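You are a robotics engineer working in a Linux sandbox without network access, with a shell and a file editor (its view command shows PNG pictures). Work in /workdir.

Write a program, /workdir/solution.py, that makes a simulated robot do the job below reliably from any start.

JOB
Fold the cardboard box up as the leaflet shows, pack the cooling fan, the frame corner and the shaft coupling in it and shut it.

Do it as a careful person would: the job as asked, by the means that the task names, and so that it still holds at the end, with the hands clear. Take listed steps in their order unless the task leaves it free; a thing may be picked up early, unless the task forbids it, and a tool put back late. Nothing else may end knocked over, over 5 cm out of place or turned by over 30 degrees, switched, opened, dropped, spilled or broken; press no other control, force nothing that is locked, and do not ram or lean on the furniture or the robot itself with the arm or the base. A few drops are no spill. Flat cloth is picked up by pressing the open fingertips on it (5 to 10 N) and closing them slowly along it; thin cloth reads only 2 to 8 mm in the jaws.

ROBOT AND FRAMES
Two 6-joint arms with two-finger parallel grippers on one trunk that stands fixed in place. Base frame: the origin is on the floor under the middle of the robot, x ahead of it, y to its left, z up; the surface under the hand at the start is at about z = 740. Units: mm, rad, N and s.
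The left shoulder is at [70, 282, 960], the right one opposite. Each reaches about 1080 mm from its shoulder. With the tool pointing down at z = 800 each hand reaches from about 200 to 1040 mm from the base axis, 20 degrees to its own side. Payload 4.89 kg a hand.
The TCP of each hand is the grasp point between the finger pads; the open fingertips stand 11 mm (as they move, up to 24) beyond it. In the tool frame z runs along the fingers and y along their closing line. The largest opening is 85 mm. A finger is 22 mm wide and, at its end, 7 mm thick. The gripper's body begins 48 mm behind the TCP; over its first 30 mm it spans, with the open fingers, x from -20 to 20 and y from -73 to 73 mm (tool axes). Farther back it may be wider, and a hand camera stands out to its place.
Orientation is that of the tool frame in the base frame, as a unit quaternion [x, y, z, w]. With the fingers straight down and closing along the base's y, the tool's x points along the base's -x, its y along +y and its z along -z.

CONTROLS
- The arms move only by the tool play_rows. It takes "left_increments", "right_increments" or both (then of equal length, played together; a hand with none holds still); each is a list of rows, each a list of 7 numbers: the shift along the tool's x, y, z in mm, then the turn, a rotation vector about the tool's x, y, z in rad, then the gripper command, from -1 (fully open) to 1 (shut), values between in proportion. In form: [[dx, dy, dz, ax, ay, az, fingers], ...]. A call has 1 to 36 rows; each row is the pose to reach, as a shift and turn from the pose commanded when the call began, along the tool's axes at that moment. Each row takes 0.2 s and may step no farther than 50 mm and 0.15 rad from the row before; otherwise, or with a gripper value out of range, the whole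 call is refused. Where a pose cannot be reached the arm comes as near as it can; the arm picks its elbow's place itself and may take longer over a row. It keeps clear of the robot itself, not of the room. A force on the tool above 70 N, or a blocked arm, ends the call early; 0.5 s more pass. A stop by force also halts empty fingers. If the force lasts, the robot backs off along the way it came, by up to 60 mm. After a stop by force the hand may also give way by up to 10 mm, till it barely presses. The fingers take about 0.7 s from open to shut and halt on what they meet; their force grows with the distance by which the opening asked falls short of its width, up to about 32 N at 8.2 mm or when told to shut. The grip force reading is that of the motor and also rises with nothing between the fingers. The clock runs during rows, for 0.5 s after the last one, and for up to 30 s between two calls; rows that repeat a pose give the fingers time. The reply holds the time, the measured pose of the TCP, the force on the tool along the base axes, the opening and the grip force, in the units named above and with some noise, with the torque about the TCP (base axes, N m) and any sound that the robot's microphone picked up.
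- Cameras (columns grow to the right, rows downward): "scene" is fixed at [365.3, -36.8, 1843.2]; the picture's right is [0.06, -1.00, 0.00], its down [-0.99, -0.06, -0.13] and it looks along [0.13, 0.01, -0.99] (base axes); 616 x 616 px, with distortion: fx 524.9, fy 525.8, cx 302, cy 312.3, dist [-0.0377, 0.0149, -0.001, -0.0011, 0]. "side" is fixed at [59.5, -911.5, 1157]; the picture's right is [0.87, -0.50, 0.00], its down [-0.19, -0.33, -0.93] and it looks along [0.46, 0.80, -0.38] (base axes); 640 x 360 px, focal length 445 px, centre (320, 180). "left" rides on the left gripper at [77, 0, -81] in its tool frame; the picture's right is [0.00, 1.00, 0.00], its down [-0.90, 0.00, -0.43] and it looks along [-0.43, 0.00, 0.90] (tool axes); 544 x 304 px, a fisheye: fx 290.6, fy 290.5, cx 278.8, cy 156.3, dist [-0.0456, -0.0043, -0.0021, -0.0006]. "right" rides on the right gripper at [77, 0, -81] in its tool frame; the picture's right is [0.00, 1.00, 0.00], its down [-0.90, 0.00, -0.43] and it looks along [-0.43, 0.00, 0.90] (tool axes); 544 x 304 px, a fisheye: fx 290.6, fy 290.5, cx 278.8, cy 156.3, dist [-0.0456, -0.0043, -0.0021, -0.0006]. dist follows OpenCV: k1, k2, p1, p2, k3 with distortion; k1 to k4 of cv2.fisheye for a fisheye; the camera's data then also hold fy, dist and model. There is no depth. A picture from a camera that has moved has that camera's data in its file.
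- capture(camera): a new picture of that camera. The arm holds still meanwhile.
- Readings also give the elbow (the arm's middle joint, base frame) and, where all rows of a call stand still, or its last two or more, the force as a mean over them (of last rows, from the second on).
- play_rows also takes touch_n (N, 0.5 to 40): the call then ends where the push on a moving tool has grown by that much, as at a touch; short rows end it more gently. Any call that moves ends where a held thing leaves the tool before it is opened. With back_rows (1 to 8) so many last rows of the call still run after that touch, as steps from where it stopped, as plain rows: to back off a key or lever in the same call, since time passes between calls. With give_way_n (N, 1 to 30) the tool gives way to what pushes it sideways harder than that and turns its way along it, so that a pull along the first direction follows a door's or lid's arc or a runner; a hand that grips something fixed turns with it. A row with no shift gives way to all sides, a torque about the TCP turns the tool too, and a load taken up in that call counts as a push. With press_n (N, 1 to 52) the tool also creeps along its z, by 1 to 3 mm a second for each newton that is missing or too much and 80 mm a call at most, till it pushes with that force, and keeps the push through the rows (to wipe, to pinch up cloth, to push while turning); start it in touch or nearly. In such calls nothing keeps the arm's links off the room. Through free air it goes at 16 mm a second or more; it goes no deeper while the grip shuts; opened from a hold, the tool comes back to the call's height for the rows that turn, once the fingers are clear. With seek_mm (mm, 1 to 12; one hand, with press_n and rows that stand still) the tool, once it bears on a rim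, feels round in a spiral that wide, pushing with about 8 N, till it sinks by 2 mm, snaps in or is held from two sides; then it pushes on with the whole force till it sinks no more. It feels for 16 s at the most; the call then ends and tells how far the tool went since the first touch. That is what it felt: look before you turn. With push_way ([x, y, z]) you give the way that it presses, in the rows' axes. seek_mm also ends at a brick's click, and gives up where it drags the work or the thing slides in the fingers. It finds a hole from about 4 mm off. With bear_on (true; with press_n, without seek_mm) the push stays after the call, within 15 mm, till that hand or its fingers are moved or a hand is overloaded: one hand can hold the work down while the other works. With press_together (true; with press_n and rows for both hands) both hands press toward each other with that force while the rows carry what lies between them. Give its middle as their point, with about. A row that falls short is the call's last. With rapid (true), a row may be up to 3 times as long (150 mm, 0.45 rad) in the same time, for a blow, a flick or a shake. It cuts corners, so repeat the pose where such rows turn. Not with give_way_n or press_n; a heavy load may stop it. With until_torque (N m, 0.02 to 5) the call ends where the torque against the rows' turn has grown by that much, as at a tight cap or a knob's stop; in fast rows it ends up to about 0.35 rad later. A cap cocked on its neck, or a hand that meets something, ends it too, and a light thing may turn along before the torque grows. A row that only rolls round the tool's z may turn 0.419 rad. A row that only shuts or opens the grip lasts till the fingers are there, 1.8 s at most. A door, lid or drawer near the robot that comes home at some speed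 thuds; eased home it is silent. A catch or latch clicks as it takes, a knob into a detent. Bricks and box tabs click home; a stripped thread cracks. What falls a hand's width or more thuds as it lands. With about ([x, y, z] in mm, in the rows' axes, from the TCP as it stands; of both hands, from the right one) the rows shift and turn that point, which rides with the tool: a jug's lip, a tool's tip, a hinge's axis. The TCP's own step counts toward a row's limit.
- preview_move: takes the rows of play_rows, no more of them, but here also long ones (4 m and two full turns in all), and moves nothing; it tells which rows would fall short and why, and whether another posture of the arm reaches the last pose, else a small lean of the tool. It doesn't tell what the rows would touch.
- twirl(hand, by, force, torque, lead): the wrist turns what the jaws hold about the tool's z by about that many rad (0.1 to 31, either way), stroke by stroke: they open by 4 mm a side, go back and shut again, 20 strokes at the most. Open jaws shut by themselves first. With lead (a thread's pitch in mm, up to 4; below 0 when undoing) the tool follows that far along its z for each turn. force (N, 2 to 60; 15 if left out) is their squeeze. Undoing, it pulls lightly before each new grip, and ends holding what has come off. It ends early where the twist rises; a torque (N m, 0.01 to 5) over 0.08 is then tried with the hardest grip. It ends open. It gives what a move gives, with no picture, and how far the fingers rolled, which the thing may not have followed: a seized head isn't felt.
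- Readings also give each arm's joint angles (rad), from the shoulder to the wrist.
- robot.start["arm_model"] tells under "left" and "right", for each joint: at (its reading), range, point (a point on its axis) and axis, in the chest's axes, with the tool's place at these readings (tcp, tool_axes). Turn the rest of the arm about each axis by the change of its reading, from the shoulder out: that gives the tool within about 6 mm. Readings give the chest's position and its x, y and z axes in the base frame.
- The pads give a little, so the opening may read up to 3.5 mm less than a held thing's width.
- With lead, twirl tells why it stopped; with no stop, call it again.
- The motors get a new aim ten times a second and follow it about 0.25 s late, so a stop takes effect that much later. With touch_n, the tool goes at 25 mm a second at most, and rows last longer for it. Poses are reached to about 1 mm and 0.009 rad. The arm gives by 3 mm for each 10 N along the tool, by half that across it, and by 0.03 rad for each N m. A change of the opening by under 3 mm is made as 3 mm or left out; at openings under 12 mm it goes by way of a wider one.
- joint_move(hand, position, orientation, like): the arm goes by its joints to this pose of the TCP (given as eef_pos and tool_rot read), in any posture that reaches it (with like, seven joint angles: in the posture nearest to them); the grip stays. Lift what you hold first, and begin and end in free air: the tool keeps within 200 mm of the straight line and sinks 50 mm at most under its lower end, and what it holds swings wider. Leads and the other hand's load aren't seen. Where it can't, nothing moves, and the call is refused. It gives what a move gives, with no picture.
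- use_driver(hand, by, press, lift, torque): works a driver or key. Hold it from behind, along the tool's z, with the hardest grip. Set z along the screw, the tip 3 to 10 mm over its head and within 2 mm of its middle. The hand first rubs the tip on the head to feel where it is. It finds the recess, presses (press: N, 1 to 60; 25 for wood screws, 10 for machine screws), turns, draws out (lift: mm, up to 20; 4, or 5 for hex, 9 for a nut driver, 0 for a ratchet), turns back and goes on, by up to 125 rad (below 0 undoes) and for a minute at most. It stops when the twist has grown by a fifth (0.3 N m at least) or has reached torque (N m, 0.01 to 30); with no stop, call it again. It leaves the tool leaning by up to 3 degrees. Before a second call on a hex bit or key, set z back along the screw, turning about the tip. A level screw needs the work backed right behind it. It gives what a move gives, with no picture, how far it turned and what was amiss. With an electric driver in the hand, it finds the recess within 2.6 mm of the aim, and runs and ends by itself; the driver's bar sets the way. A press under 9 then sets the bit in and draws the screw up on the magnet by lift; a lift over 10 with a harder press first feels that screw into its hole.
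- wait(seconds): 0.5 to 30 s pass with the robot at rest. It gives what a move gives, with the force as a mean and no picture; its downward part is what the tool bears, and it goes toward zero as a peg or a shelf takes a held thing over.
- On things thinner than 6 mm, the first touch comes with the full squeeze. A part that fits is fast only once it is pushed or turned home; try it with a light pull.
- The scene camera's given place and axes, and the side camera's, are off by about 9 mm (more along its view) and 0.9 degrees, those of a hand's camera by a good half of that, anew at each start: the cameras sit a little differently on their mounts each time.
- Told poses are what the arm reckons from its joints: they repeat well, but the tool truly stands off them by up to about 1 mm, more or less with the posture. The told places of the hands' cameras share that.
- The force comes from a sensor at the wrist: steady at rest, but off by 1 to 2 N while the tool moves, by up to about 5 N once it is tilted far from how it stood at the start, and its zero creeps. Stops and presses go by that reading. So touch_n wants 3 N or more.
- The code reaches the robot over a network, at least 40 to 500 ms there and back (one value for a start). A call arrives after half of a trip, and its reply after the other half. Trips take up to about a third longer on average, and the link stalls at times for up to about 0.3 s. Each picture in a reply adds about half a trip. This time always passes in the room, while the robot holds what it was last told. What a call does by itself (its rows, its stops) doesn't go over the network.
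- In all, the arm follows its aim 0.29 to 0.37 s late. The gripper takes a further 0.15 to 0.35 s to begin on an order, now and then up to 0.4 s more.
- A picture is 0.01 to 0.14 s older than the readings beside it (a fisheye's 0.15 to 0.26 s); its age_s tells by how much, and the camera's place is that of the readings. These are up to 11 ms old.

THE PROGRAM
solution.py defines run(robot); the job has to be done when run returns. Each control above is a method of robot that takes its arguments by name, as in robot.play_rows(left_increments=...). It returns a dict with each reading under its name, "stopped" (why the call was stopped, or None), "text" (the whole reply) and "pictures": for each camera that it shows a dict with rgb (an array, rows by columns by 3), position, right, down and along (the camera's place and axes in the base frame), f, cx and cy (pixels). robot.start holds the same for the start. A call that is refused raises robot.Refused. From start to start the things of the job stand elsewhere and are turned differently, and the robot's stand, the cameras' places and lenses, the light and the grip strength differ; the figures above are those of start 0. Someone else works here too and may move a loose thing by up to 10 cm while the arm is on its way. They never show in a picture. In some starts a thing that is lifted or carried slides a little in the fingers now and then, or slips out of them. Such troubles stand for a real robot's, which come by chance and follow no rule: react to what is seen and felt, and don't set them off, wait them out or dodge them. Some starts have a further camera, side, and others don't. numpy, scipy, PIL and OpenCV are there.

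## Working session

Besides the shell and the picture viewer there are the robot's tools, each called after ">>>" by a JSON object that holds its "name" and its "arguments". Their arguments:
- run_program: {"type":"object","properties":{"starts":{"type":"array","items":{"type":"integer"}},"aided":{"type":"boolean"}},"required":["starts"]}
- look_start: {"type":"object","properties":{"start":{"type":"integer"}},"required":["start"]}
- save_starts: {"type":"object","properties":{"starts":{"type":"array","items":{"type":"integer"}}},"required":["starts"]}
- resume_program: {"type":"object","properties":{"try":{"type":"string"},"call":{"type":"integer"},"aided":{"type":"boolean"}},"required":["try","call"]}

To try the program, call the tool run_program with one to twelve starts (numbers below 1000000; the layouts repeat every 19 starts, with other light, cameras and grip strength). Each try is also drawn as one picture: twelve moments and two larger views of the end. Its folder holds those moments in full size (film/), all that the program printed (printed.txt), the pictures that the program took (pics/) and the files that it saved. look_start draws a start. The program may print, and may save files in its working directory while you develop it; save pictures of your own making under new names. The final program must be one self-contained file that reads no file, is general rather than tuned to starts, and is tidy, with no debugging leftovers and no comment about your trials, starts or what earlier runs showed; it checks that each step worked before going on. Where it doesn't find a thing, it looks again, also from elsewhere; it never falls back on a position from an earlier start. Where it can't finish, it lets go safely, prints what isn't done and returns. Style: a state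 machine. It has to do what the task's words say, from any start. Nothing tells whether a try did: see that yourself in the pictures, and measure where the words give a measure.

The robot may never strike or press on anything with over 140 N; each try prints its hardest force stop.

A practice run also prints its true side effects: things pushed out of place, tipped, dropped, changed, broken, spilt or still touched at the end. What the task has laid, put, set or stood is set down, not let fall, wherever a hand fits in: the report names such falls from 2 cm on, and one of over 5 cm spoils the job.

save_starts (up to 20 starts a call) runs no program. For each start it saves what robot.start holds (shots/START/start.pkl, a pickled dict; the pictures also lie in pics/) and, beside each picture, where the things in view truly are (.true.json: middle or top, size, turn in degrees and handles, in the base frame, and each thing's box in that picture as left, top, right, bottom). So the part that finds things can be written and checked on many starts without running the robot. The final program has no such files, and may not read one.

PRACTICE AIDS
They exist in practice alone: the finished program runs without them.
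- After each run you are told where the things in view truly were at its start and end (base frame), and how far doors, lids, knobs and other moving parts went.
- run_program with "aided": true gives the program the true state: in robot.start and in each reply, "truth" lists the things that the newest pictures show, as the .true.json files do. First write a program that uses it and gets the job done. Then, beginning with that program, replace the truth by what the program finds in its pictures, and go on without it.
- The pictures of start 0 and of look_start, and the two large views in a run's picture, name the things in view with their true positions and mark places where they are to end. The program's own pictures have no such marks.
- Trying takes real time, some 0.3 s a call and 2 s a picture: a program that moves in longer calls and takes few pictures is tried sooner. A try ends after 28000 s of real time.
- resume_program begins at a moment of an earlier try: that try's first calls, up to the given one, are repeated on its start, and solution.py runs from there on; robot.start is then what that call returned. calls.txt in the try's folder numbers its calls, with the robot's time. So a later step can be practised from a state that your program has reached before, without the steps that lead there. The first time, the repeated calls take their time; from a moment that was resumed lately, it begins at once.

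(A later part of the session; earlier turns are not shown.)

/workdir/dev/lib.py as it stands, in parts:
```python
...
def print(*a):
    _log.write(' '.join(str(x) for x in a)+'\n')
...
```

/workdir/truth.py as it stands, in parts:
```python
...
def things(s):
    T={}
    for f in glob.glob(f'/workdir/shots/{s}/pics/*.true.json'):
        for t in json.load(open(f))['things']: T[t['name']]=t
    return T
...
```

View /workdir/tmp/a.png

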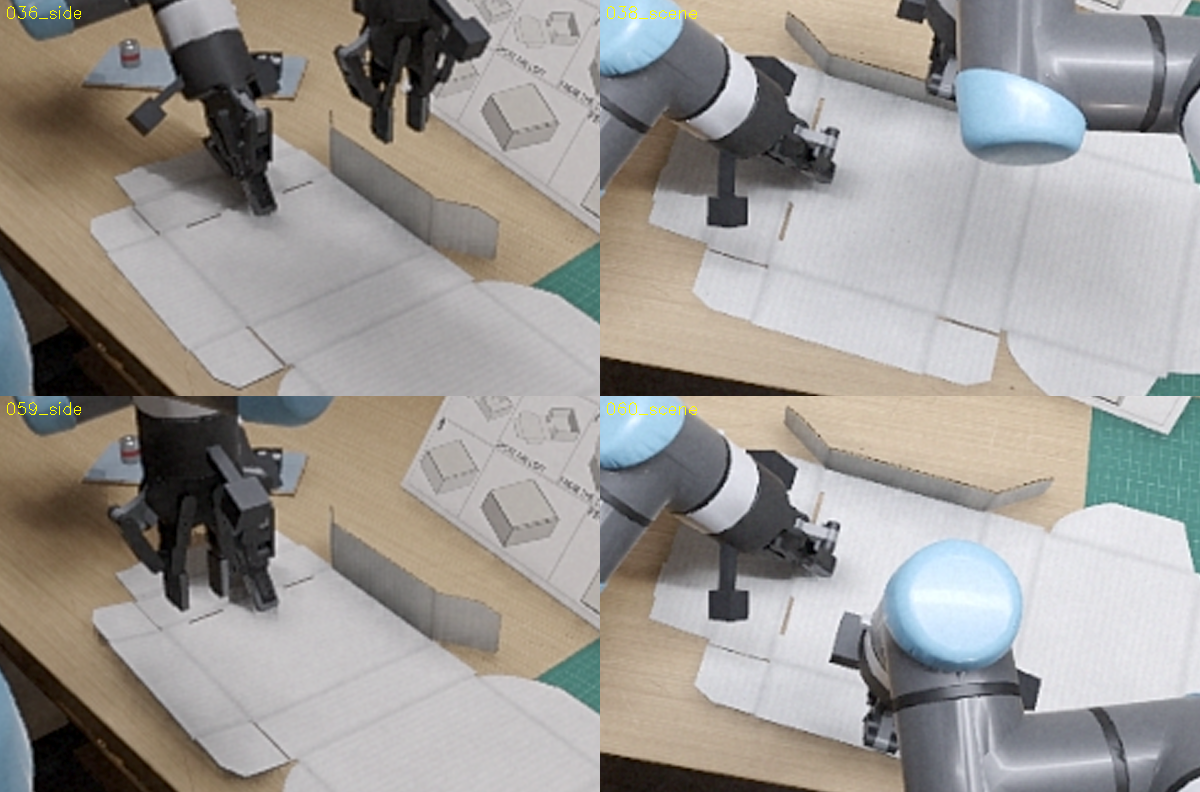

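```bash
cd /workdir; ls; ls dev runs; cat dev/lib.py; cat dev/e1.py; cat mk.sh pr.sh mont.py
```

```text
dev
geo.py
lay.py
lib0.py
mk.sh
mont.py
pics
pr.sh
runs
shots
solution.py
start0
tmp
truth.py
dev:
e1.py
lib.py

runs:
002_start0
003_start0
004_start0
005_start0
006_start0
007_start5
008_start5
009_start5
010_start5
import numpy as np, cv2, time
from scipy.spatial.transform import Rotation as Rot
np.set_printoptions(precision=1,suppress=True,linewidth=200)
H=('left','right')
_log=open('log.txt','w',buffering=1)
def print(*a):
    _log.write(' '.join(str(x) for x in a)+'\n')
def unit(v):
    v=np.asarray(v,float); return v/np.linalg.norm(v)
def rot(ax,deg):
    if isinstance(ax,str): ax=np.eye(3)['xyz'.index(ax)]
    return Rot.from_rotvec(unit(ax)*np.radians(deg)).as_matrix()
DOWN=np.diag([-1.,1.,-1.])
def tipz(w):
    # fingertip reach beyond the TCP for opening w
    y=36.8-(85-w)/2
    return 11+np.sqrt(57.4**2-y*y)-np.sqrt(57.4**2-36.8**2)
def gcmd(w): return float(np.clip(1-2*w/85,-1,1))
class Arms:
    def __init__(s,robot):
        s.robot=robot; s.last=robot.start; s.p={}; s.R={}; s.w={}
        for h in H:
            s.sync(h); s.w[h]=s.last[h+'_width']
            if s.w[h]<2: s.w[h]=0
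            if s.w[h]>83: s.w[h]=85
        s.B=np.eye(3); s.o=np.zeros(3); s.T={}
        s.upd(s.last)
    def upd(s,r):
        for t in r.get('truth') or []: s.T[t['name'].replace('cardboard box ','')]=t
    def setbox(s,x,y,th):
        s.o=np.array([x,y,740.]); s.B=rot('z',th)
    def sync(s,h):
        s.p[h]=np.array(s.last[h+'_eef_pos']); s.R[h]=Rot.from_quat(s.last[h+'_tool_rot']).as_matrix()
    def tip(s,h,meas=False):
        if meas:
            p=np.array(s.last[h+'_eef_pos']); R=Rot.from_quat(s.last[h+'_tool_rot']).as_matrix()
        else: p,R=s.p[h],s.R[h]
        return s.B.T@(p+R[:,2]*tipz(s.w[h])-s.o)
    def ori(s,h): return s.B.T@s.R[h]
    def force(s,h): return s.B.T@np.array(s.last[h+'_contact_force'])
    def expand(s,h,wps,step):
        # wps: (tip, R, w[, n]) in box frame -> list of base TCP poses
        out=[]; t0=s.tip(h); R0=s.ori(h); w0=s.w[h]
        for wp in wps:
            wp=list(wp)+[None]*(4-len(wp))
            t1=t0 if wp[0] is None else np.array(wp[0],float); R1=R0 if wp[1] is None else wp[1]; w1=w0 if wp[2] is None else wp[2]
            a=Rot.from_matrix(R0.T@R1).as_rotvec()
            n=max(wp[3] or 1,int(np.ceil(max(np.linalg.norm(t1-t0)/step,np.linalg.norm(a)/.13))))
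            for k in range(1,n+1):
                R=s.B@R0@Rot.from_rotvec(a*k/n).as_matrix(); w=w0+(w1-w0)*k/n
                out.append((s.o+s.B@(t0+(t1-t0)*k/n)-R[:,2]*tipz(w),R,w1))
            t0,R0,w0=t1,R1,w1
        return out
    def play(s,left=None,right=None,step=35,**kw):
        P={h:s.expand(h,w,step) for h,w in(('left',left),('right',right)) if w}
        n=max(len(v) for v in P.values())
        for h in P: P[h]+= [P[h][-1]]*(n-len(P[h]))
        for i in range(0,n,36):
            args={}
            for h in P:
                args[h+'_increments']=[[float(x) for x in(*(s.R[h].T@(p-s.p[h])),*Rot.from_matrix(s.R[h].T@R).as_rotvec(),gcmd(w))] for p,R,w in P[h][i:i+36]]
            r=s.robot.play_rows(**args,**kw); s.last=r; s.upd(r)
            for h in P:
                s.p[h],s.R[h],s.w[h]=P[h][i:i+36][-1]
                if r['stopped'] or 'press_n' in kw or 'give_way_n' in kw: s.sync(h)
            extra=[l for l in r['text'].split('\n') if not l.startswith(('left_','right_','chest','time_s','left joints','right joints'))]
            if extra: print('   >>',' | '.join(extra).replace('the force on the tool changed by as much as was asked; the commanded pose now lies on the row\'s line, as far along as the tool got','touch'))
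            if r['stopped']: break
        return r
    def go(s,h,tip=None,R=None,w=None,n=None,**kw):
        return s.play(**{h:[(tip,R,w,n)]},**kw)
    def cap(s,*cams):
        for c in cams:
            r=s.robot.capture(camera=c); s.upd(r)
        return r
    def show(s,msg='',parts=None):
        T={t['name'].replace('cardboard box ',''):t for t in s.last.get('truth') or []}
        a={n:t['now'] for n,t in T.items() if 'now' in t and (abs(t['now'])>0.5)}
        b=T.get('cardboard box')
        print(f"{s.last['time_s']:.0f}s {msg}",*[f"{h[0].upper()} {s.tip(h,True)} F{s.force(h)} w{s.last[h+'_width']:.0f}" for h in H],a,(b['centre'],b['yaw'],b['tilt']) if b else '')
def cs(a): return np.cos(np.radians(a)),np.sin(np.radians(a))
ZZ=np.array([0,0,1.])
def hold(A,h,n=35):
    pw=[float(x) for x in A.R[h].T@np.array([0,0,-1.])]
    return A.go(h,None,n=10,press_n=n,bear_on=True,push_way=pw)
def lean(u,deg):
    # body of the tool displaced towards u
    return rot(np.cross(ZZ,u),deg)
STILL=(None,None,None,3)
def way(A,h,v): return [float(x) for x in A.ori(h).T@unit(v)]
class Panel:
    """hinge at u*d, length L, pushed by the pad of the outer finger"""
    def __init__(s,A,h,u,d,L,off,R,W=30):
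        s.A=A; s.h=h; s.u=np.array(u,float); s.d=d; s.L=L; s.off=np.array(off,float); s.R=R; s.W=W
    def pose(s,x,z,phi=0):
        R=lean(s.u,phi); return (s.u*(s.d+x)+s.off+[0,0,z]-R@s.u*s.W/2,R@s.R,s.W)
    def pad(s):
        y=s.A.ori(s.h)[:,1]; p=s.A.tip(s.h,True)+y*s.W/2*np.sign(y@s.u)
        return p@s.u-s.d,p[2]
    def play(s,wp,**kw): return s.A.play(**{s.h:wp},**kw)
    def lift(s,angles=(30,48),N=16):
        A=s.A; L=s.L
        s.play([s.pose(L+6,8,8)])
        s.play([s.pose(L+6,-4,8)],touch_n=3,step=2); zt=s.pad()[1]
        for amax in angles:
            s.play([s.pose(L+6,zt,8)+(8,)],press_n=N,push_way=way(A,s.h,-s.u)); A.show('pre')
            x0,z0=s.pad(); d=.33*N; r=L-d
            s.play([s.pose(x0-r+r*cs(a)[0],z0+r*cs(a)[1],8) for a in np.linspace(0,amax,9)[1:]]); A.show('lifted')
            x,z=s.pad()
            s.play([s.pose(x+d+8,z,8),s.pose(L+6+d,z*.6,8)]); A.sync(s.h)
            s.play([s.pose(L+6,zt+3,8)]); A.show('back')
    def at(s,a,r=44):
        c,sn=cs(a)
        if a<=90: return s.pose(s.L*c+1.5*sn,1.5+s.L*sn-(s.L-r))
        return s.pose(r*c+1.5*sn,1.5+r*sn-1.5*c)
def run(robot):
    A=Arms(robot); A.setbox(473,-186.2,-6.6)
    RL=rot('x',-35)@DOWN
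    W=30
    RR=rot('z',90)@DOWN
    A.play(left=[([100,250,200],DOWN,0),([0,45,40],RL,0),([0,50,12],RL,0)],right=[([150,-20,200],RR,W),([150,-20,30],RR,W)])
    hold(A,'left',45); A.show('held')
    for s in (1,-1):
        P=Panel(A,'right',[s,0,0],96.5,55.5,[0,-20,0],RR)
        P.play([P.pose(62,90)])
        P.lift()
        P.play([P.at(a) for a in range(20,91,10)]+[STILL]); A.show('at 90')
        for b in ((130,145,155,162,168,175) if s==1 else (162,)):
            P.play([P.at(a) for a in np.linspace(90,b,8)]+[STILL]); A.show(f'at {b}')
            P.play([P.at(a) for a in np.linspace(b,90,6)]+[P.pose(22,46),STILL]); A.show('off')
            if A.T['left side' if s==1 else 'right side']['now']>88: break
        P.play([P.pose(22,90)])
        A.cap('side','scene'); A.show()
#!/bin/bash
cat /workdir/dev/lib.py "$@" > /workdir/solution.py
#!/bin/bash
d=$(ls -d /workdir/runs/* | tail -${1:-1} | head -1); cat $d/log.txt; tail -5 $d/printed.txt
#!/usr/bin/env python3
import sys,glob,cv2,numpy as np,os,json
# usage: mont.py run(or -1) pattern [cols] [scale] [from] [to]
runs=sorted(glob.glob('/workdir/runs/*'))
a=sys.argv
run=runs[int(a[1])] if a[1].startswith('-') else [r for r in runs if os.path.basename(r).startswith(a[1])][0]
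pats=a[2].split(','); cols=int(a[3]) if len(a)>3 else 3; W=int(a[4]) if len(a)>4 else 640
fs=sorted(f for p in pats for f in glob.glob(f'{run}/pics/*{p}*.png') if not os.path.basename(f).startswith('000'))
fs=fs[int(a[5]) if len(a)>5 else 0:int(a[6]) if len(a)>6 else None]
ims=[]
for f in fs:
    im=cv2.imread(f)
    if 'scene' in f or 'side' in f:
        c=json.load(open(f[:-4]+'.json'))
        try: ctr=np.array([t for t in json.load(open(f'/workdir/shots/{int(run.split("start")[1].split("_")[0])%19}/pics/000_scene.true.json'))['things'] if t['name']=='cardboard box'][0]['centre'])
        except Exception as e: ctr=np.array([440,-190,740.])
        if os.environ.get('CTR'): ctr=np.array(eval(os.environ['CTR']),float)
        d=ctr+[0,0,40]-np.array(c['position']); z=d@c['along']; u=c['cx']+c['f']*(d@c['right'])/z; v=c['cy']+c['f']*(d@c['down'])/z
        hw=c['f']*float(os.environ.get('HW',270))/z; s=W/(2*hw)
        im=cv2.warpAffine(im,np.array([[s,0,W/2-s*u],[0,s,W*.33-s*v]]),(W,int(W*.66)),flags=cv2.INTER_CUBIC)
    else:
        im=cv2.resize(im[::-1,::-1],(W,int(W*304/544)),interpolation=cv2.INTER_CUBIC); im=np.vstack([im,np.zeros((int(W*.66)-im.shape[0],W,3),np.uint8)])
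    im=np.clip((im/255.)**.8*255,0,255).astype(np.uint8)
    cv2.putText(im,os.path.basename(f)[:-4],(5,18),0,.55,(0,255,255),1); ims.append(im)
while len(ims)%cols: ims.append(ims[0]*0)
cv2.imwrite('/workdir/tmp/a.png',np.vstack([np.hstack(ims[i:i+cols]) for i in range(0,len(ims),cols)]))
print(run,len(fs))
```

View /workdir/start0/pics/000_scene.png

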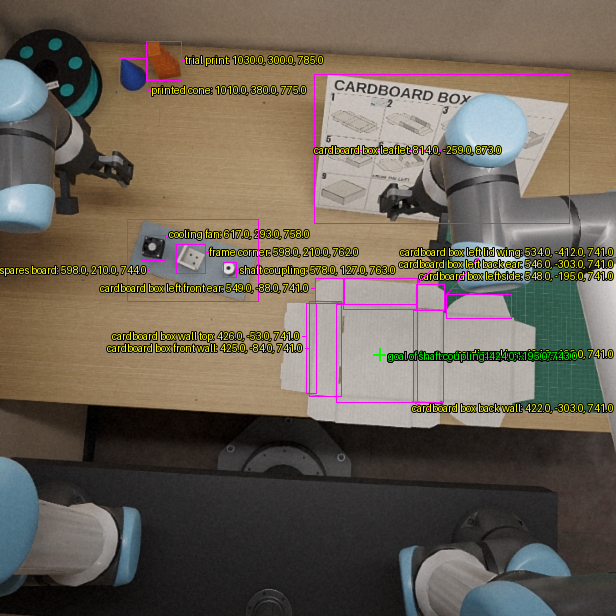

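View /workdir/start0/pics/000_side.png

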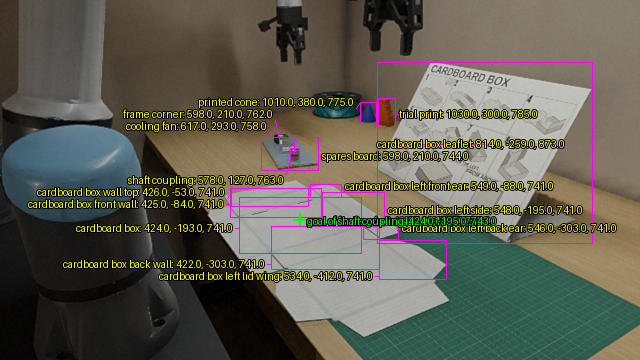

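```bash
cd /workdir; ls tmp pics runs/002_start0/pics runs/003_start0/pics runs/010_start5; cat runs/010_start5/log.txt; cat runs/010_start5/calls.txt | cut -c1-150 | head -60; cat shots/5/pics/000_scene.true.json | head -c 5000
```

```text
pics:

runs/002_start0/pics:
000_left.json
000_left.png
000_right.json
000_right.png
000_scene.json
000_scene.png
000_side.json
000_side.png
003_right.json
003_right.png
006_right.json
006_right.png
008_right.json
008_right.png
011_right.json
011_right.png
013_right.json
013_right.png
015_right.json
015_right.png
019_right.json
019_right.png
022_right.json
022_right.png
024_right.json
024_right.png

runs/003_start0/pics:
000_left.json
000_left.png
000_right.json
000_right.png
000_scene.json
000_scene.png
000_side.json
000_side.png
007_scene.json
007_scene.png
008_side.json
008_side.png
009_right.json
009_right.png
010_left.json
010_left.png
024_scene.json
024_scene.png
025_side.json
025_side.png
026_right.json
026_right.png
027_left.json
027_left.png
029_scene.json
029_scene.png

runs/010_start5:
calls.txt
film
film.png
log.txt
pics
printed.txt
solution.py

tmp:
a.png
m0.png
m1.png
m2.png
m3.png
8s held L [ 0.1 49.8  4.2] F[-8.2  4.5 46. ] w0 R [149.5 -20.   30.4] F[-0.   0.3  0.1] w30 {} ([473.0, -186.0, 741.0], 174.0, 0)
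   >> stopped in row 6 (right hand): touch
17s pre L [ 0.4 49.7  4.2] F[-7.5  4.1 46.4] w0 R [133.3 -20.6   3.5] F[15.1 -0.6 -0.1] w33 {'left side': 1.3} ([473.0, -186.0, 741.0], 173.0, 0)
19s lifted L [ 0.4 49.6  4.2] F[-7.6  4.1 46.3] w0 R [125.8 -20.6  30.2] F[12.  -3.2  2.4] w32 {'left side': 30.0} ([473.0, -186.0, 741.0], 173.0, 0)
22s back L [ 0.5 49.5  4.2] F[-6.9  3.6 46.2] w0 R [143.7 -19.6   5.7] F[-0.4 -0.2  0. ] w30 {'left side': 9.6} ([473.0, -186.0, 741.0], 173.0, 0)
25s pre L [ 0.5 49.4  4.2] F[-7.2  3.7 46.3] w0 R [131.9 -19.9   6.1] F[16.3 -0.7  3.2] w33 {'left side': 11.4} ([473.0, -186.0, 741.0], 173.0, 0)
28s lifted L [ 0.5 49.4  4.2] F[-7.   3.5 46.3] w0 R [111.  -20.1  41.6] F[ 4.6 -0.4  0.8] w31 {'left side': 55.4} ([472.0, -186.0, 741.0], 173.0, 0)
31s back L [ 0.6 49.3  4.2] F[-6.3  3.1 45.8] w0 R [143.  -20.4   6.3] F[0.1 0.6 2.6] w30 {'left side': 11.1} ([473.0, -186.0, 741.0], 173.0, 0)
34s at 90 L [ 0.7 49.3  4.2] F[-6.3  3.1 45.8] w0 R [ 84.2 -20.   45.9] F[ 3.  -0.5  1.6] w31 {'left side': 87.1} ([473.0, -186.0, 741.0], 173.0, 0)
38s at 130 L [ 0.6 49.4  4.3] F[-5.5  2.7 45.7] w0 R [ 54.8 -20.   36.5] F[ 1.4 -0.9  3.3] w31 {'left side': 126.0} ([473.0, -186.0, 741.0], 173.0, 0)
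41s off L [ 0.8 49.3  4.3] F[-5.6  2.5 45.7] w0 R [103.2 -19.7  45.4] F[-0.3 -0.   0.2] w30 {'left side': 66.8} ([473.0, -186.0, 741.0], 173.0, 0)
44s at 145 L [ 0.9 49.4  4.3] F[-5.1  2.4 45.3] w0 R [ 47.7 -20.1  30. ] F[ 2.6 -0.9  7.2] w31 {'left side': 138.3, 'left front ear': -6.9, 'left back ear': -6.9} ([473.0, -186.0, 741.0], 173.0, 0)
47s off L [ 0.9 49.3  4.3] F[-5.1  2.3 45.5] w0 R [103.7 -20.2  45.1] F[-0.3 -0.1  0.3] w30 {'left side': 75.4, 'left back ear': -0.8, 'left front ear': -0.8} ([473.0, -186.0, 741.0], 173.0, 0)
51s at 155 L [ 1.  49.3  4.3] F[-4.6  2.2 45.5] w0 R [ 44.9 -19.7  26.1] F[ 3.8 -0.5 12.2] w32 {'left side': 144.2, 'left front ear': -20.4, 'left back ear': -20.3} ([473.0, -186.0, 741.0], 173.0, 0)
54s off L [ 1.1 49.3  4.3] F[-4.8  2.  45.5] w0 R [103.4 -20.5  45.4] F[-0.   0.1  0.3] w30 {'left side': 81.2, 'left back ear': -7.2, 'left front ear': -7.3} ([473.0, -186.0, 741.0], 173.0, 0)
57s at 162 L [ 1.1 49.3  4.3] F[-4.1  1.8 45.2] w0 R [ 42.9 -19.9  23. ] F[ 3.   0.4 17. ] w32 {'left side': 149.1, 'left front ear': -34.5, 'left back ear': -34.5} ([473.0, -187.0, 741.0], 173.0, 0)
60s off L [ 1.2 49.2  4.3] F[-4.   2.1 45.4] w0 R [103.8 -20.5  45.4] F[-0.8  0.   0.5] w30 {'left side': 85.4, 'left back ear': -18.8, 'left front ear': -18.9} ([473.0, -187.0, 741.0], 173.0, 0)
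64s at 168 L [ 1.2 49.2  4.3] F[-3.7  1.7 45.4] w0 R [ 40.3 -19.6  16.7] F[ 1.4  0.3 12.6] w31 {'left side': 158.6, 'left back ear': -68.7, 'left front ear': -68.8} ([473.0, -187.0, 741.0], 173.0, 0)
67s off L [ 1.3 49.1  4.3] F[-3.9  1.7 45.3] w0 R [103.5 -20.3  45.5] F[-0.6 -0.2  0.4] w30 {'left side': 89.8, 'left back ear': -33.5, 'left front ear': -33.6} ([473.0, -187.0, 741.0], 173.0, 0)
68s  L [ 1.3 49.1  4.3] F[-3.2  1.6 45.2] w0 R [103.2 -19.9  89.1] F[-0.2 -0.1  0.2] w30 {'left side': 89.8, 'left front ear': -33.6, 'left back ear': -33.5} ([473.0, -187.0, 741.0], 173.0, 0)
   >> stopped in row 6 (right hand): touch
79s pre L [ 2.  49.   4.4] F[-0.7  1.5 44.2] w0 R [-134.1  -20.9    2.3] F[-14.8  -0.2   3.4] w33 {'left side': 89.8, 'left front ear': -33.5, 'left back ear': -33.5} ([474.0, -187.0, 741.0], 173.0, 0)
82s lifted L [ 2.3 49.   4.4] F[ 0.2  1.7 44.4] w0 R [-127.5  -21.    27. ] F[-13.4  -4.    2. ] w32 {'right side': 26.8, 'left side': 89.8, 'left front ear': -33.5, 'left back ear': -33.5} ([474.0, -187.0, 741.0], 173.0, 0)
85s back L [ 2.4 49.   4.4] F[-1.5  1.9 44.9] w0 R [-142.6  -20.     5.3] F[-0.1 -0.3  0.2] w30 {'right side': 7.7, 'left side': 89.8, 'left front ear': -33.5, 'left back ear': -33.5} ([474.0, -187.0, 741.0], 173.0, 0)
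89s pre L [ 3.4 49.2  4.3] F[ 1.2  1.7 43.8] w0 R [-131.9  -20.9    2.3] F[-16.1  -2.3   4.1] w32 {'right side': 6.3, 'left side': 89.7, 'left front ear': -33.5, 'left back ear': -33.5} ([475.0, -187.0, 741.0], 174.0, 0)
   >> stopped in row 3 (right hand): the held thing left the tool; the commanded pose is now the measured one
91s lifted L [ 3.5 49.1  4.3] F[ 1.4  1.7 44.1] w0 R [-130.3  -21.1   15.9] F[-4.4 -1.1 -0.3] w30 {'right side': 20.8, 'left side': 89.7, 'left front ear': -33.5, 'left back ear': -33.5} ([476.0, -187.0, 741.0], 174.0, 0)
94s back L [ 3.5 49.1  4.3] F[ 1.6  1.4 43.8] w0 R [-143.2  -19.5    5.4] F[-0.2  0.1  0.4] w29 {'right side': 8.4, 'left side': 89.7, 'left front ear': -33.5, 'left back ear': -33.5} ([476.0, -187.0, 741.0], 174.0, 0)
97s at 90 L [ 3.5 49.1  4.3] F[ 1.1  1.6 44.4] w0 R [-83.2 -20.   45.2] F[-0.6 -0.4  0.2] w29 {'right side': 8.1, 'left side': 89.7, 'left front ear': -33.5, 'left back ear': -33.5} ([476.0, -187.0, 741.0], 174.0, 0)
100s at 162 L [ 3.5 49.1  4.2] F[ 1.1  1.5 44.4] w0 R [-39.8 -20.2  16.2] F[-0.2 -0.   0.4] w29 {'right side': 8.1, 'left side': 89.7, 'left front ear': -33.5, 'left back ear': -33.5} ([476.0, -187.0, 741.0], 174.0, 0)
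104s off L [ 3.5 49.1  4.2] F[ 1.1  1.6 44.4] w0 R [-103.7  -20.    45.6] F[-0.6 -0.2  0.2] w29 {'right side': 8.1, 'left side': 89.7, 'left front ear': -33.5, 'left back ear': -33.5} ([476.0, -187.0, 741.0], 174.0, 0)
105s  L [ 3.5 49.1  4.3] F[ 1.9  1.3 43.9] w0 R [-103.7  -20.3   90.3] F[-0.3  0.4  0.2] w29 {'right side': 8.1, 'left side': 89.7, 'left front ear': -33.5, 'left back ear': -33.5} ([476.0, -187.0, 741.0], 174.0, 0)
1 4.3 s play_rows
2 7.5 s play_rows
3 10.0 s play_rows
4 11.8 s play_rows
5 13.9 s play_rows
6 16.7 s play_rows
7 19.4 s play_rows
8 20.9 s play_rows
9 22.4 s play_rows
10 25.2 s play_rows
11 27.9 s play_rows
12 29.4 s play_rows
13 30.8 s play_rows
14 34.3 s play_rows
15 37.7 s play_rows
16 40.8 s play_rows
17 44.2 s play_rows
18 47.3 s play_rows
19 50.6 s play_rows
20 53.8 s play_rows
21 57.2 s play_rows
22 60.3 s play_rows
23 63.6 s play_rows
24 66.8 s play_rows
25 68.3 s play_rows
26 68.8 s capture
27 69.5 s capture
28 72.5 s play_rows
29 74.3 s play_rows
30 76.4 s play_rows
31 79.2 s play_rows
32 81.9 s play_rows
33 83.4 s play_rows
34 84.8 s play_rows
35 88.8 s play_rows
36 90.7 s play_rows
37 92.2 s play_rows
38 93.5 s play_rows
39 97.1 s play_rows
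40 100.4 s play_rows
41 103.6 s play_rows
42 105.1 s play_rows
43 105.6 s capture
44 106.3 s capture
{"time_s": 0.0, "things": [{"name": "cardboard box", "centre": [472.0, -186.0, 741.0], "size": [193.0, 163.0, 3.0], "yaw": 174.0, "tilt": 0, "foot_top_z": [740.0, 743.0], "box": [311, 292, 411, 403]}, {"name": "cooling fan", "centre": [669.0, 101.0, 758.0], "size": [40.0, 40.0, 20.0], "yaw": -134.0, "tilt": 0, "foot_top_z": [748.0, 768.0], "box": [230, 219, 256, 247]}, {"name": "cardboard box inside", "top": [472.0, -188.0, 743.0], "size": [166.0, 126.0], "yaw": 174.0}, {"name": "frame corner", "centre": [613.0, 166.0, 762.0], "size": [42.0, 42.0, 28.0], "yaw": -148.0, "tilt": 0, "foot_top_z": [748.0, 776.0], "box": [194, 236, 221, 265]}, {"name": "shaft coupling", "centre": [558.0, 231.0, 763.0], "size": [25.0, 25.0, 30.0], "yaw": -140.0, "tilt": 0, "foot_top_z": [748.0, 778.0], "box": [164, 262, 179, 278]}, {"name": "cardboard box left back ear", "centre": [584.0, -307.0, 741.0], "handles": [[570.0, -328.0, 741.0]], "moves": "turns", "axis": [-0.99, 0.11, 0.0], "pivot": [588.0, -277.0, 741.0], "now": 0.0, "shut_open": [90.0, 0.0], "box": [411, 289, 442, 319]}, {"name": "cardboard box leaflet", "centre": [812.0, -261.0, 873.0], "size": [420.0, 193.0, 265.0], "yaw": -103.0, "tilt": 0, "foot_top_z": [740.0, 1005.0], "box": [313, 69, 513, 276]}, {"name": "cardboard box left side", "centre": [596.0, -200.0, 741.0], "moves": "turns", "axis": [-0.11, -0.99, 0.0], "pivot": [568.0, -197.0, 741.0], "now": 0.0, "shut_open": [90.0, 0.0], "box": [337, 269, 417, 312]}, {"name": "cardboard box left lid wing", "centre": [561.0, -414.0, 741.0], "handles": [[577.0, -429.0, 741.0]], "moves": "turns", "axis": [-0.11, -0.99, 0.0], "pivot": [540.0, -408.0, 741.0], "now": 0.0, "shut_open": [90.0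, 0.0], "box": [440, 309, 506, 341]}, {"name": "cardboard box back wall", "centre": [460.0, -294.0, 741.0], "moves": "turns", "axis": [-0.99, 0.11, 0.0], "pivot": [463.0, -267.0, 741.0], "now": -0.0, "shut_open": [90.0, 0.0], "box": [390, 313, 438, 410]}, {"name": "spares board", "centre": [613.0, 166.0, 744.0], "size": [110.0, 260.0, 8.0], "yaw": -140.0, "tilt": 0, "foot_top_z": [740.0, 748.0], "box": [143, 208, 274, 305]}, {"name": "cardboard box lid", "centre": [449.0, -398.0, 741.0], "moves": "turns", "axis": [-0.99, 0.11, 0.0], "pivot": [457.0, -322.0, 741.0], "now": 0.0, "shut_open": [90.0, 0.0], "box": [418, 321, 509, 431]}, {"name": "cardboard box left front ear", "centre": [608.0, -93.0, 741.0], "handles": [[599.0, -69.0, 741.0]], "moves": "turns", "axis": [0.99, -0.11, 0.0], "pivot": [605.0, -122.0, 741.0], "now": -0.0, "shut_open": [90.0, 0.0], "box": [310, 265, 344, 291]}, {"name": "cardboard box lid flap", "centre": [437.0, -497.0, 741.0], "handles": [[436.0, -512.0, 741.0]], "moves": "turns", "axis": [-0.99, 0.11, 0.0], "pivot": [440.0, -474.0, 741.0], "now": 0.0, "shut_open": [90.0, 0.0], "box": [495, 344, 530, 428]}, {"name": "cardboard box front wall", "centre": [485.0, -77.0, 741.0], "moves": "turns", "axis": [0.99, -0.11, 0.0], "pivot": [482.0, -105.0, 741.0], "now": -0.0, "shut_open": [90.0, 0.0], "box": [284, 284, 336, 380]}, {"name": "cardboard box right back ear", "centre": [337.0, -279.0, 741.0], "handles": [[339.0, -302.0, 741.0]], "moves": "turns", "axis": [-0.99, 0.11, 0.0], "pivot": [340.0, -250.0, 741.0], "now": 0.0, "shut_open": [90.0, 0.0], "box": [383, 403, 418, 434]}]}
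```

```bash
cd /workdir; python3 -c "
import cv2,glob,numpy as np
fs=sorted(glob.glob('runs/002_start0/pics/0*_right.png'))[1:]
ims=[cv2.resize(cv2.imread(f)[::-1,::-1],(680,380),interpolation=cv2.INTER_CUBIC) for f in fs]
cv2.imwrite('tmp/a.png',np.vstack([np.hstack(ims[i:i+3]) for i in range(0,9,3)]))
"
```

```text
(no output)
```

View /workdir/tmp/a.png

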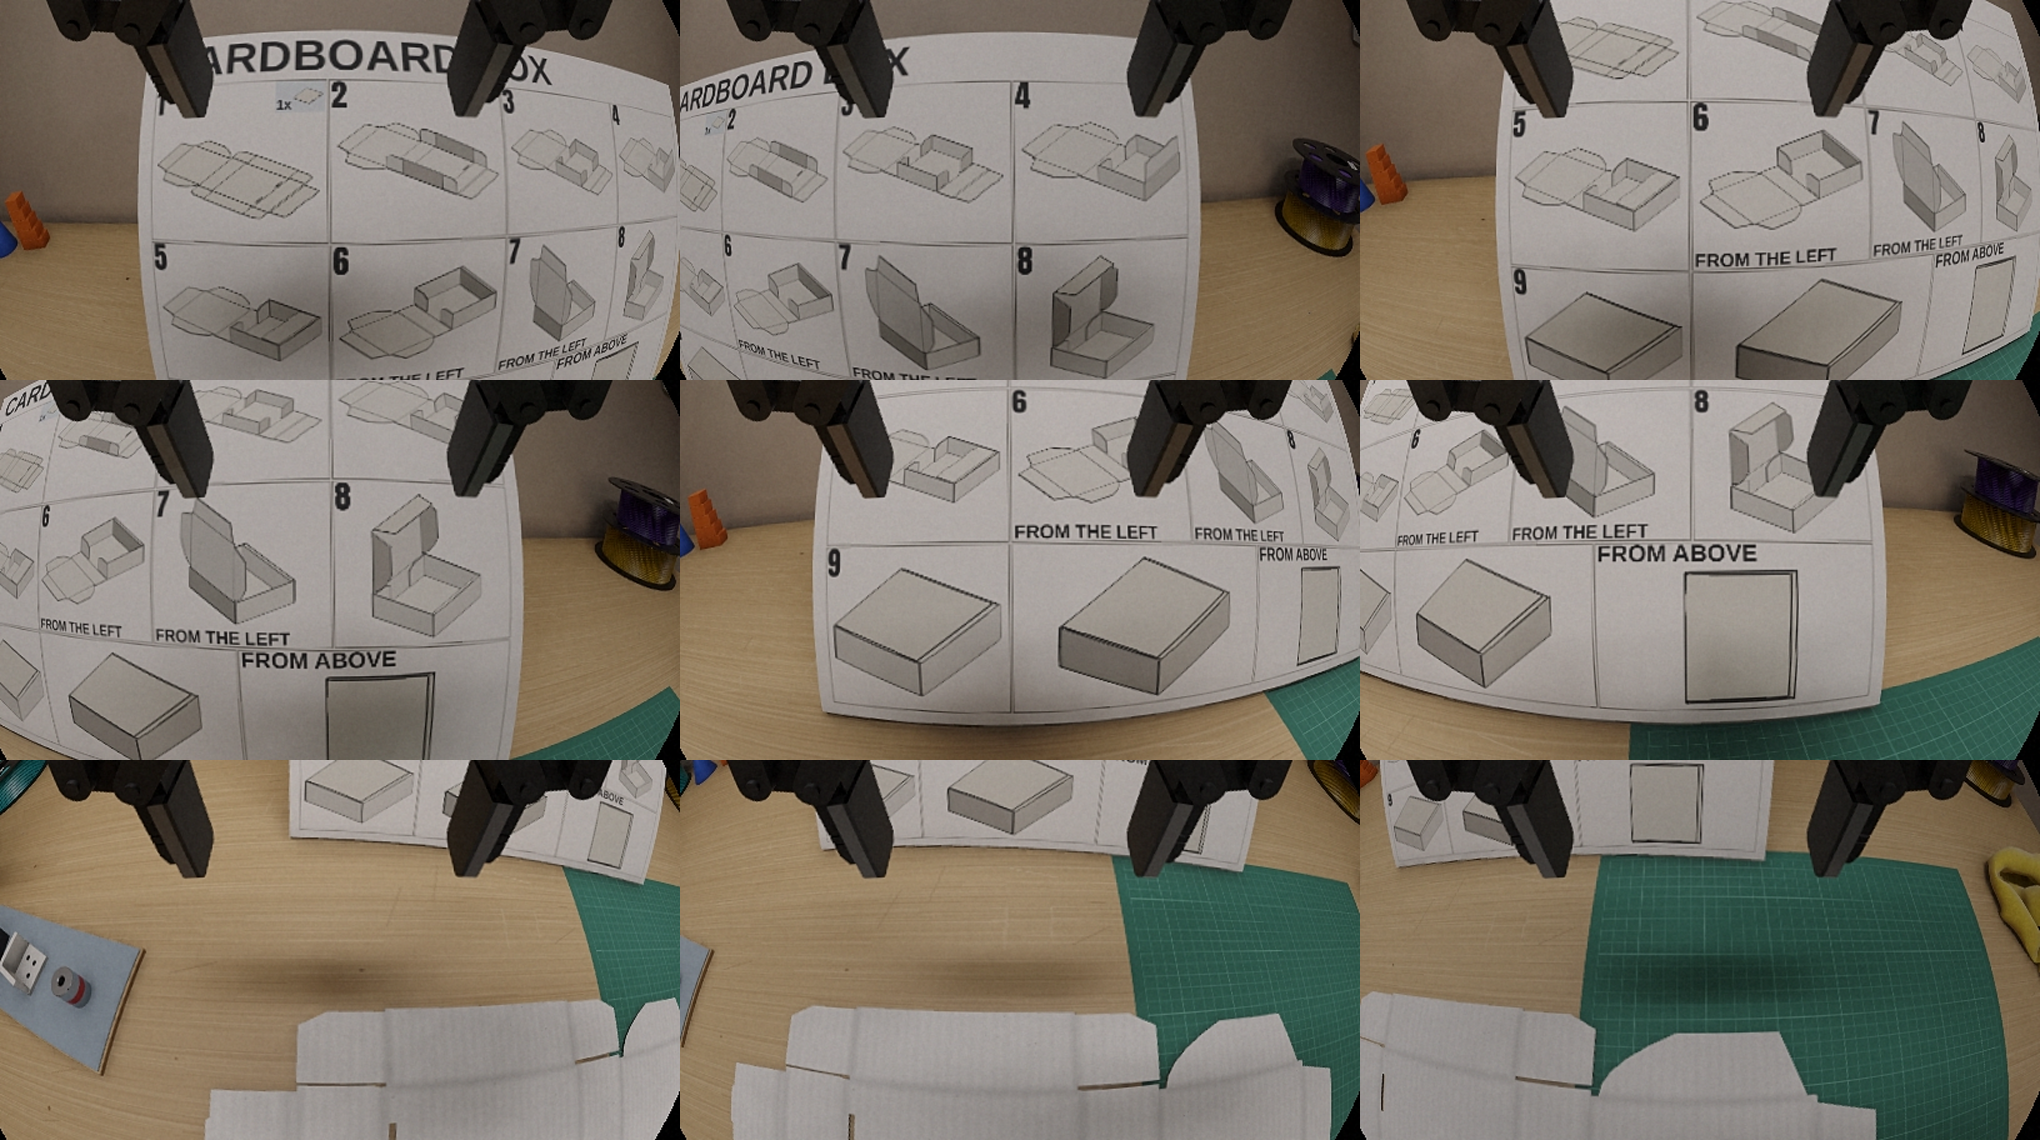

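```bash
cd /workdir; cat lay.py truth.py; python3 - <<'E'
from truth import *
import numpy as np
for s in range(19):
    T=things(s)
    g=lambda n:(T[n]['centre'][:2],T[n]['yaw']) if n in T else None
    print(s,g('cardboard box'),'leaf',g('cardboard box leaflet'),'board',g('spares board'),[ (n,t['centre'][:2]) for n,t in T.items() if 'cardboard' not in n and n not in('spares board','cooling fan','frame corner','shaft coupling')])
E
```

```text
from truth import *
ims=[]
for s in range(19):
    T=things(s); S=start(s); c=S['pictures']['scene']
    xs=np.arange(1100,100,-2.5); ys=np.arange(600,-900,-2.5)
    X,Y=np.meshgrid(xs,ys,indexing='ij'); P=np.stack([X,Y,X*0+740],-1)
    uv=project(c,P).astype(np.float32); im=cv2.remap(c['rgb'][...,::-1],uv[...,0],uv[...,1],cv2.INTER_LINEAR)
    px=lambda p:(int((600-p[1])/2.5),int((1100-p[0])/2.5))
    for x in range(200,1100,200): cv2.line(im,px((x,600)),px((x,560)),(0,0,255),1)
    for y in range(-800,600,200): cv2.line(im,px((100,y)),px((140,y)),(0,0,255),1)
    L=T['cardboard box leaflet']; a=np.radians(L['yaw']); e=np.array([np.cos(a),np.sin(a)]); n=np.array([-e[1],e[0]]); c0=np.array(L['centre'][:2])
    q=[c0+i*210*e+j*96.5*n for i,j in((1,1),(1,-1),(-1,-1),(-1,1))]
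    cv2.polylines(im,[np.array([px(p) for p in q])],True,(255,0,255),1)
    b=T['cardboard box']; t=np.radians(b['yaw']-180); R=np.array([[np.cos(t),-np.sin(t)],[np.sin(t),np.cos(t)]]); o=np.array(b['centre'][:2])
    d=lambda p:-((o+R@p)-c0)@n-96.5
    print(s,o,round((b['yaw'])%360-180),'leaflet yaw',L['yaw']+90,'gap side',round(d([152,-20])),'ears',round(d([152,137])),round(d([152,-137])),'wing',round(d([134,-240])),'grip',S['left_eef_pos'],S['right_eef_pos'],list(S['pictures']))
    cv2.putText(im,str(s),(10,30),0,1,(0,255,255),2); ims.append(im)
ims.append(ims[0]*0)
cv2.imwrite('tmp/a.png',cv2.resize(np.vstack([np.hstack(ims[i:i+4]) for i in range(0,20,4)]),None,fx=.8,fy=.8,interpolation=cv2.INTER_AREA))
import json,glob,numpy as np,pickle,cv2
def things(s):
    T={}
    for f in glob.glob(f'/workdir/shots/{s}/pics/*.true.json'):
        for t in json.load(open(f))['things']: T[t['name']]=t
    return T
def start(s): return pickle.load(open(f'/workdir/shots/{s}/start.pkl','rb'))
def project(c,P):
    d=np.asarray(P,float)-np.array(c['position']); x=d@np.array(c['right']); y=d@np.array(c['down']); z=d@np.array(c['along'])
    if c.get('model')=='fisheye':
        r=np.hypot(x,y); t=np.arctan2(r,z); k=c['dist']; td=t*(1+k[0]*t**2+k[1]*t**4+k[2]*t**6+k[3]*t**8); s=td/np.maximum(r,1e-9); a,b=x*s,y*s
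    else:
        a,b=x/z,y/z
        if 'dist' in c:
            k1,k2,p1,p2,k3=c['dist']; r2=a*a+b*b; g=1+k1*r2+k2*r2**2+k3*r2**3
            a,b=a*g+2*p1*a*b+p2*(r2+2*a*a),b*g+p1*(r2+2*b*b)+2*p2*a*b
    return np.stack([c['cx']+c['f']*a,c['cy']+c.get('fy',c['f'])*b],-1)
0 ([424.0, -193.0], 179.0) leaf ([814.0, -259.0], -94.0) board ([598.0, 210.0], -13.0) [('printed cone', [1010.0, 380.0]), ('trial print', [1030.0, 300.0])]
1 ([445.0, -116.0], -160.0) leaf ([807.0, -177.0], -74.0) board ([554.0, 204.0], -137.0) []
2 ([429.0, -149.0], -154.0) leaf ([846.0, -54.0], -102.0) board ([547.0, 212.0], -114.0) []
3 ([506.0, -252.0], -158.0) leaf ([810.0, -258.0], -84.0) board ([549.0, 155.0], -148.0) []
4 ([482.0, -260.0], 160.0) leaf ([891.0, -212.0], -101.0) board ([575.0, 216.0], 165.0) []
5 ([472.0, -186.0], 174.0) leaf ([812.0, -261.0], -103.0) board ([613.0, 166.0], -140.0) []
6 ([456.0, -87.0], 150.0) leaf ([809.0, -44.0], -96.0) board ([455.0, 271.0], -156.0) []
7 ([423.0, -250.0], 155.0) leaf ([743.0, -226.0], -88.0) board None []
8 ([431.0, -305.0], -145.0) leaf ([797.0, -274.0], -92.0) board ([422.0, 89.0], 80.0) []
9 ([420.0, -55.0], -179.0) leaf ([707.0, -160.0], -89.0) board ([472.0, 315.0], -124.0) []
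10 ([459.0, -273.0], -158.0) leaf None board ([446.0, 92.0], 147.0) []
11 ([382.0, -161.0], -170.0) leaf ([739.0, -201.0], -87.0) board ([467.0, 113.0], 71.0) [('trial print', [930.0, 250.0])]
12 ([397.0, -55.0], 179.0) leaf ([778.0, -12.0], -96.0) board ([375.0, 299.0], 15.0) []
13 ([512.0, -220.0], -165.0) leaf None board ([643.0, 112.0], -80.0) []
14 ([480.0, -55.0], -161.0) leaf ([825.0, -157.0], -96.0) board ([474.0, 318.0], 135.0) []
15 ([428.0, -38.0], -178.0) leaf ([836.0, -138.0], -105.0) board ([569.0, 271.0], -108.0) []
16 ([405.0, -161.0], 164.0) leaf ([707.0, -95.0], -83.0) board None [('trial print', [930.0, 350.0]), ('printed cone', [910.0, 430.0]), ('teal filament reel', [880.0, 595.0])]
17 ([534.0, -306.0], 177.0) leaf ([821.0, -213.0], -92.0) board ([580.0, 170.0], 65.0) []
18 ([412.0, -149.0], -172.0) leaf ([682.0, -201.0], -89.0) board ([422.0, 173.0], 102.0) []
```

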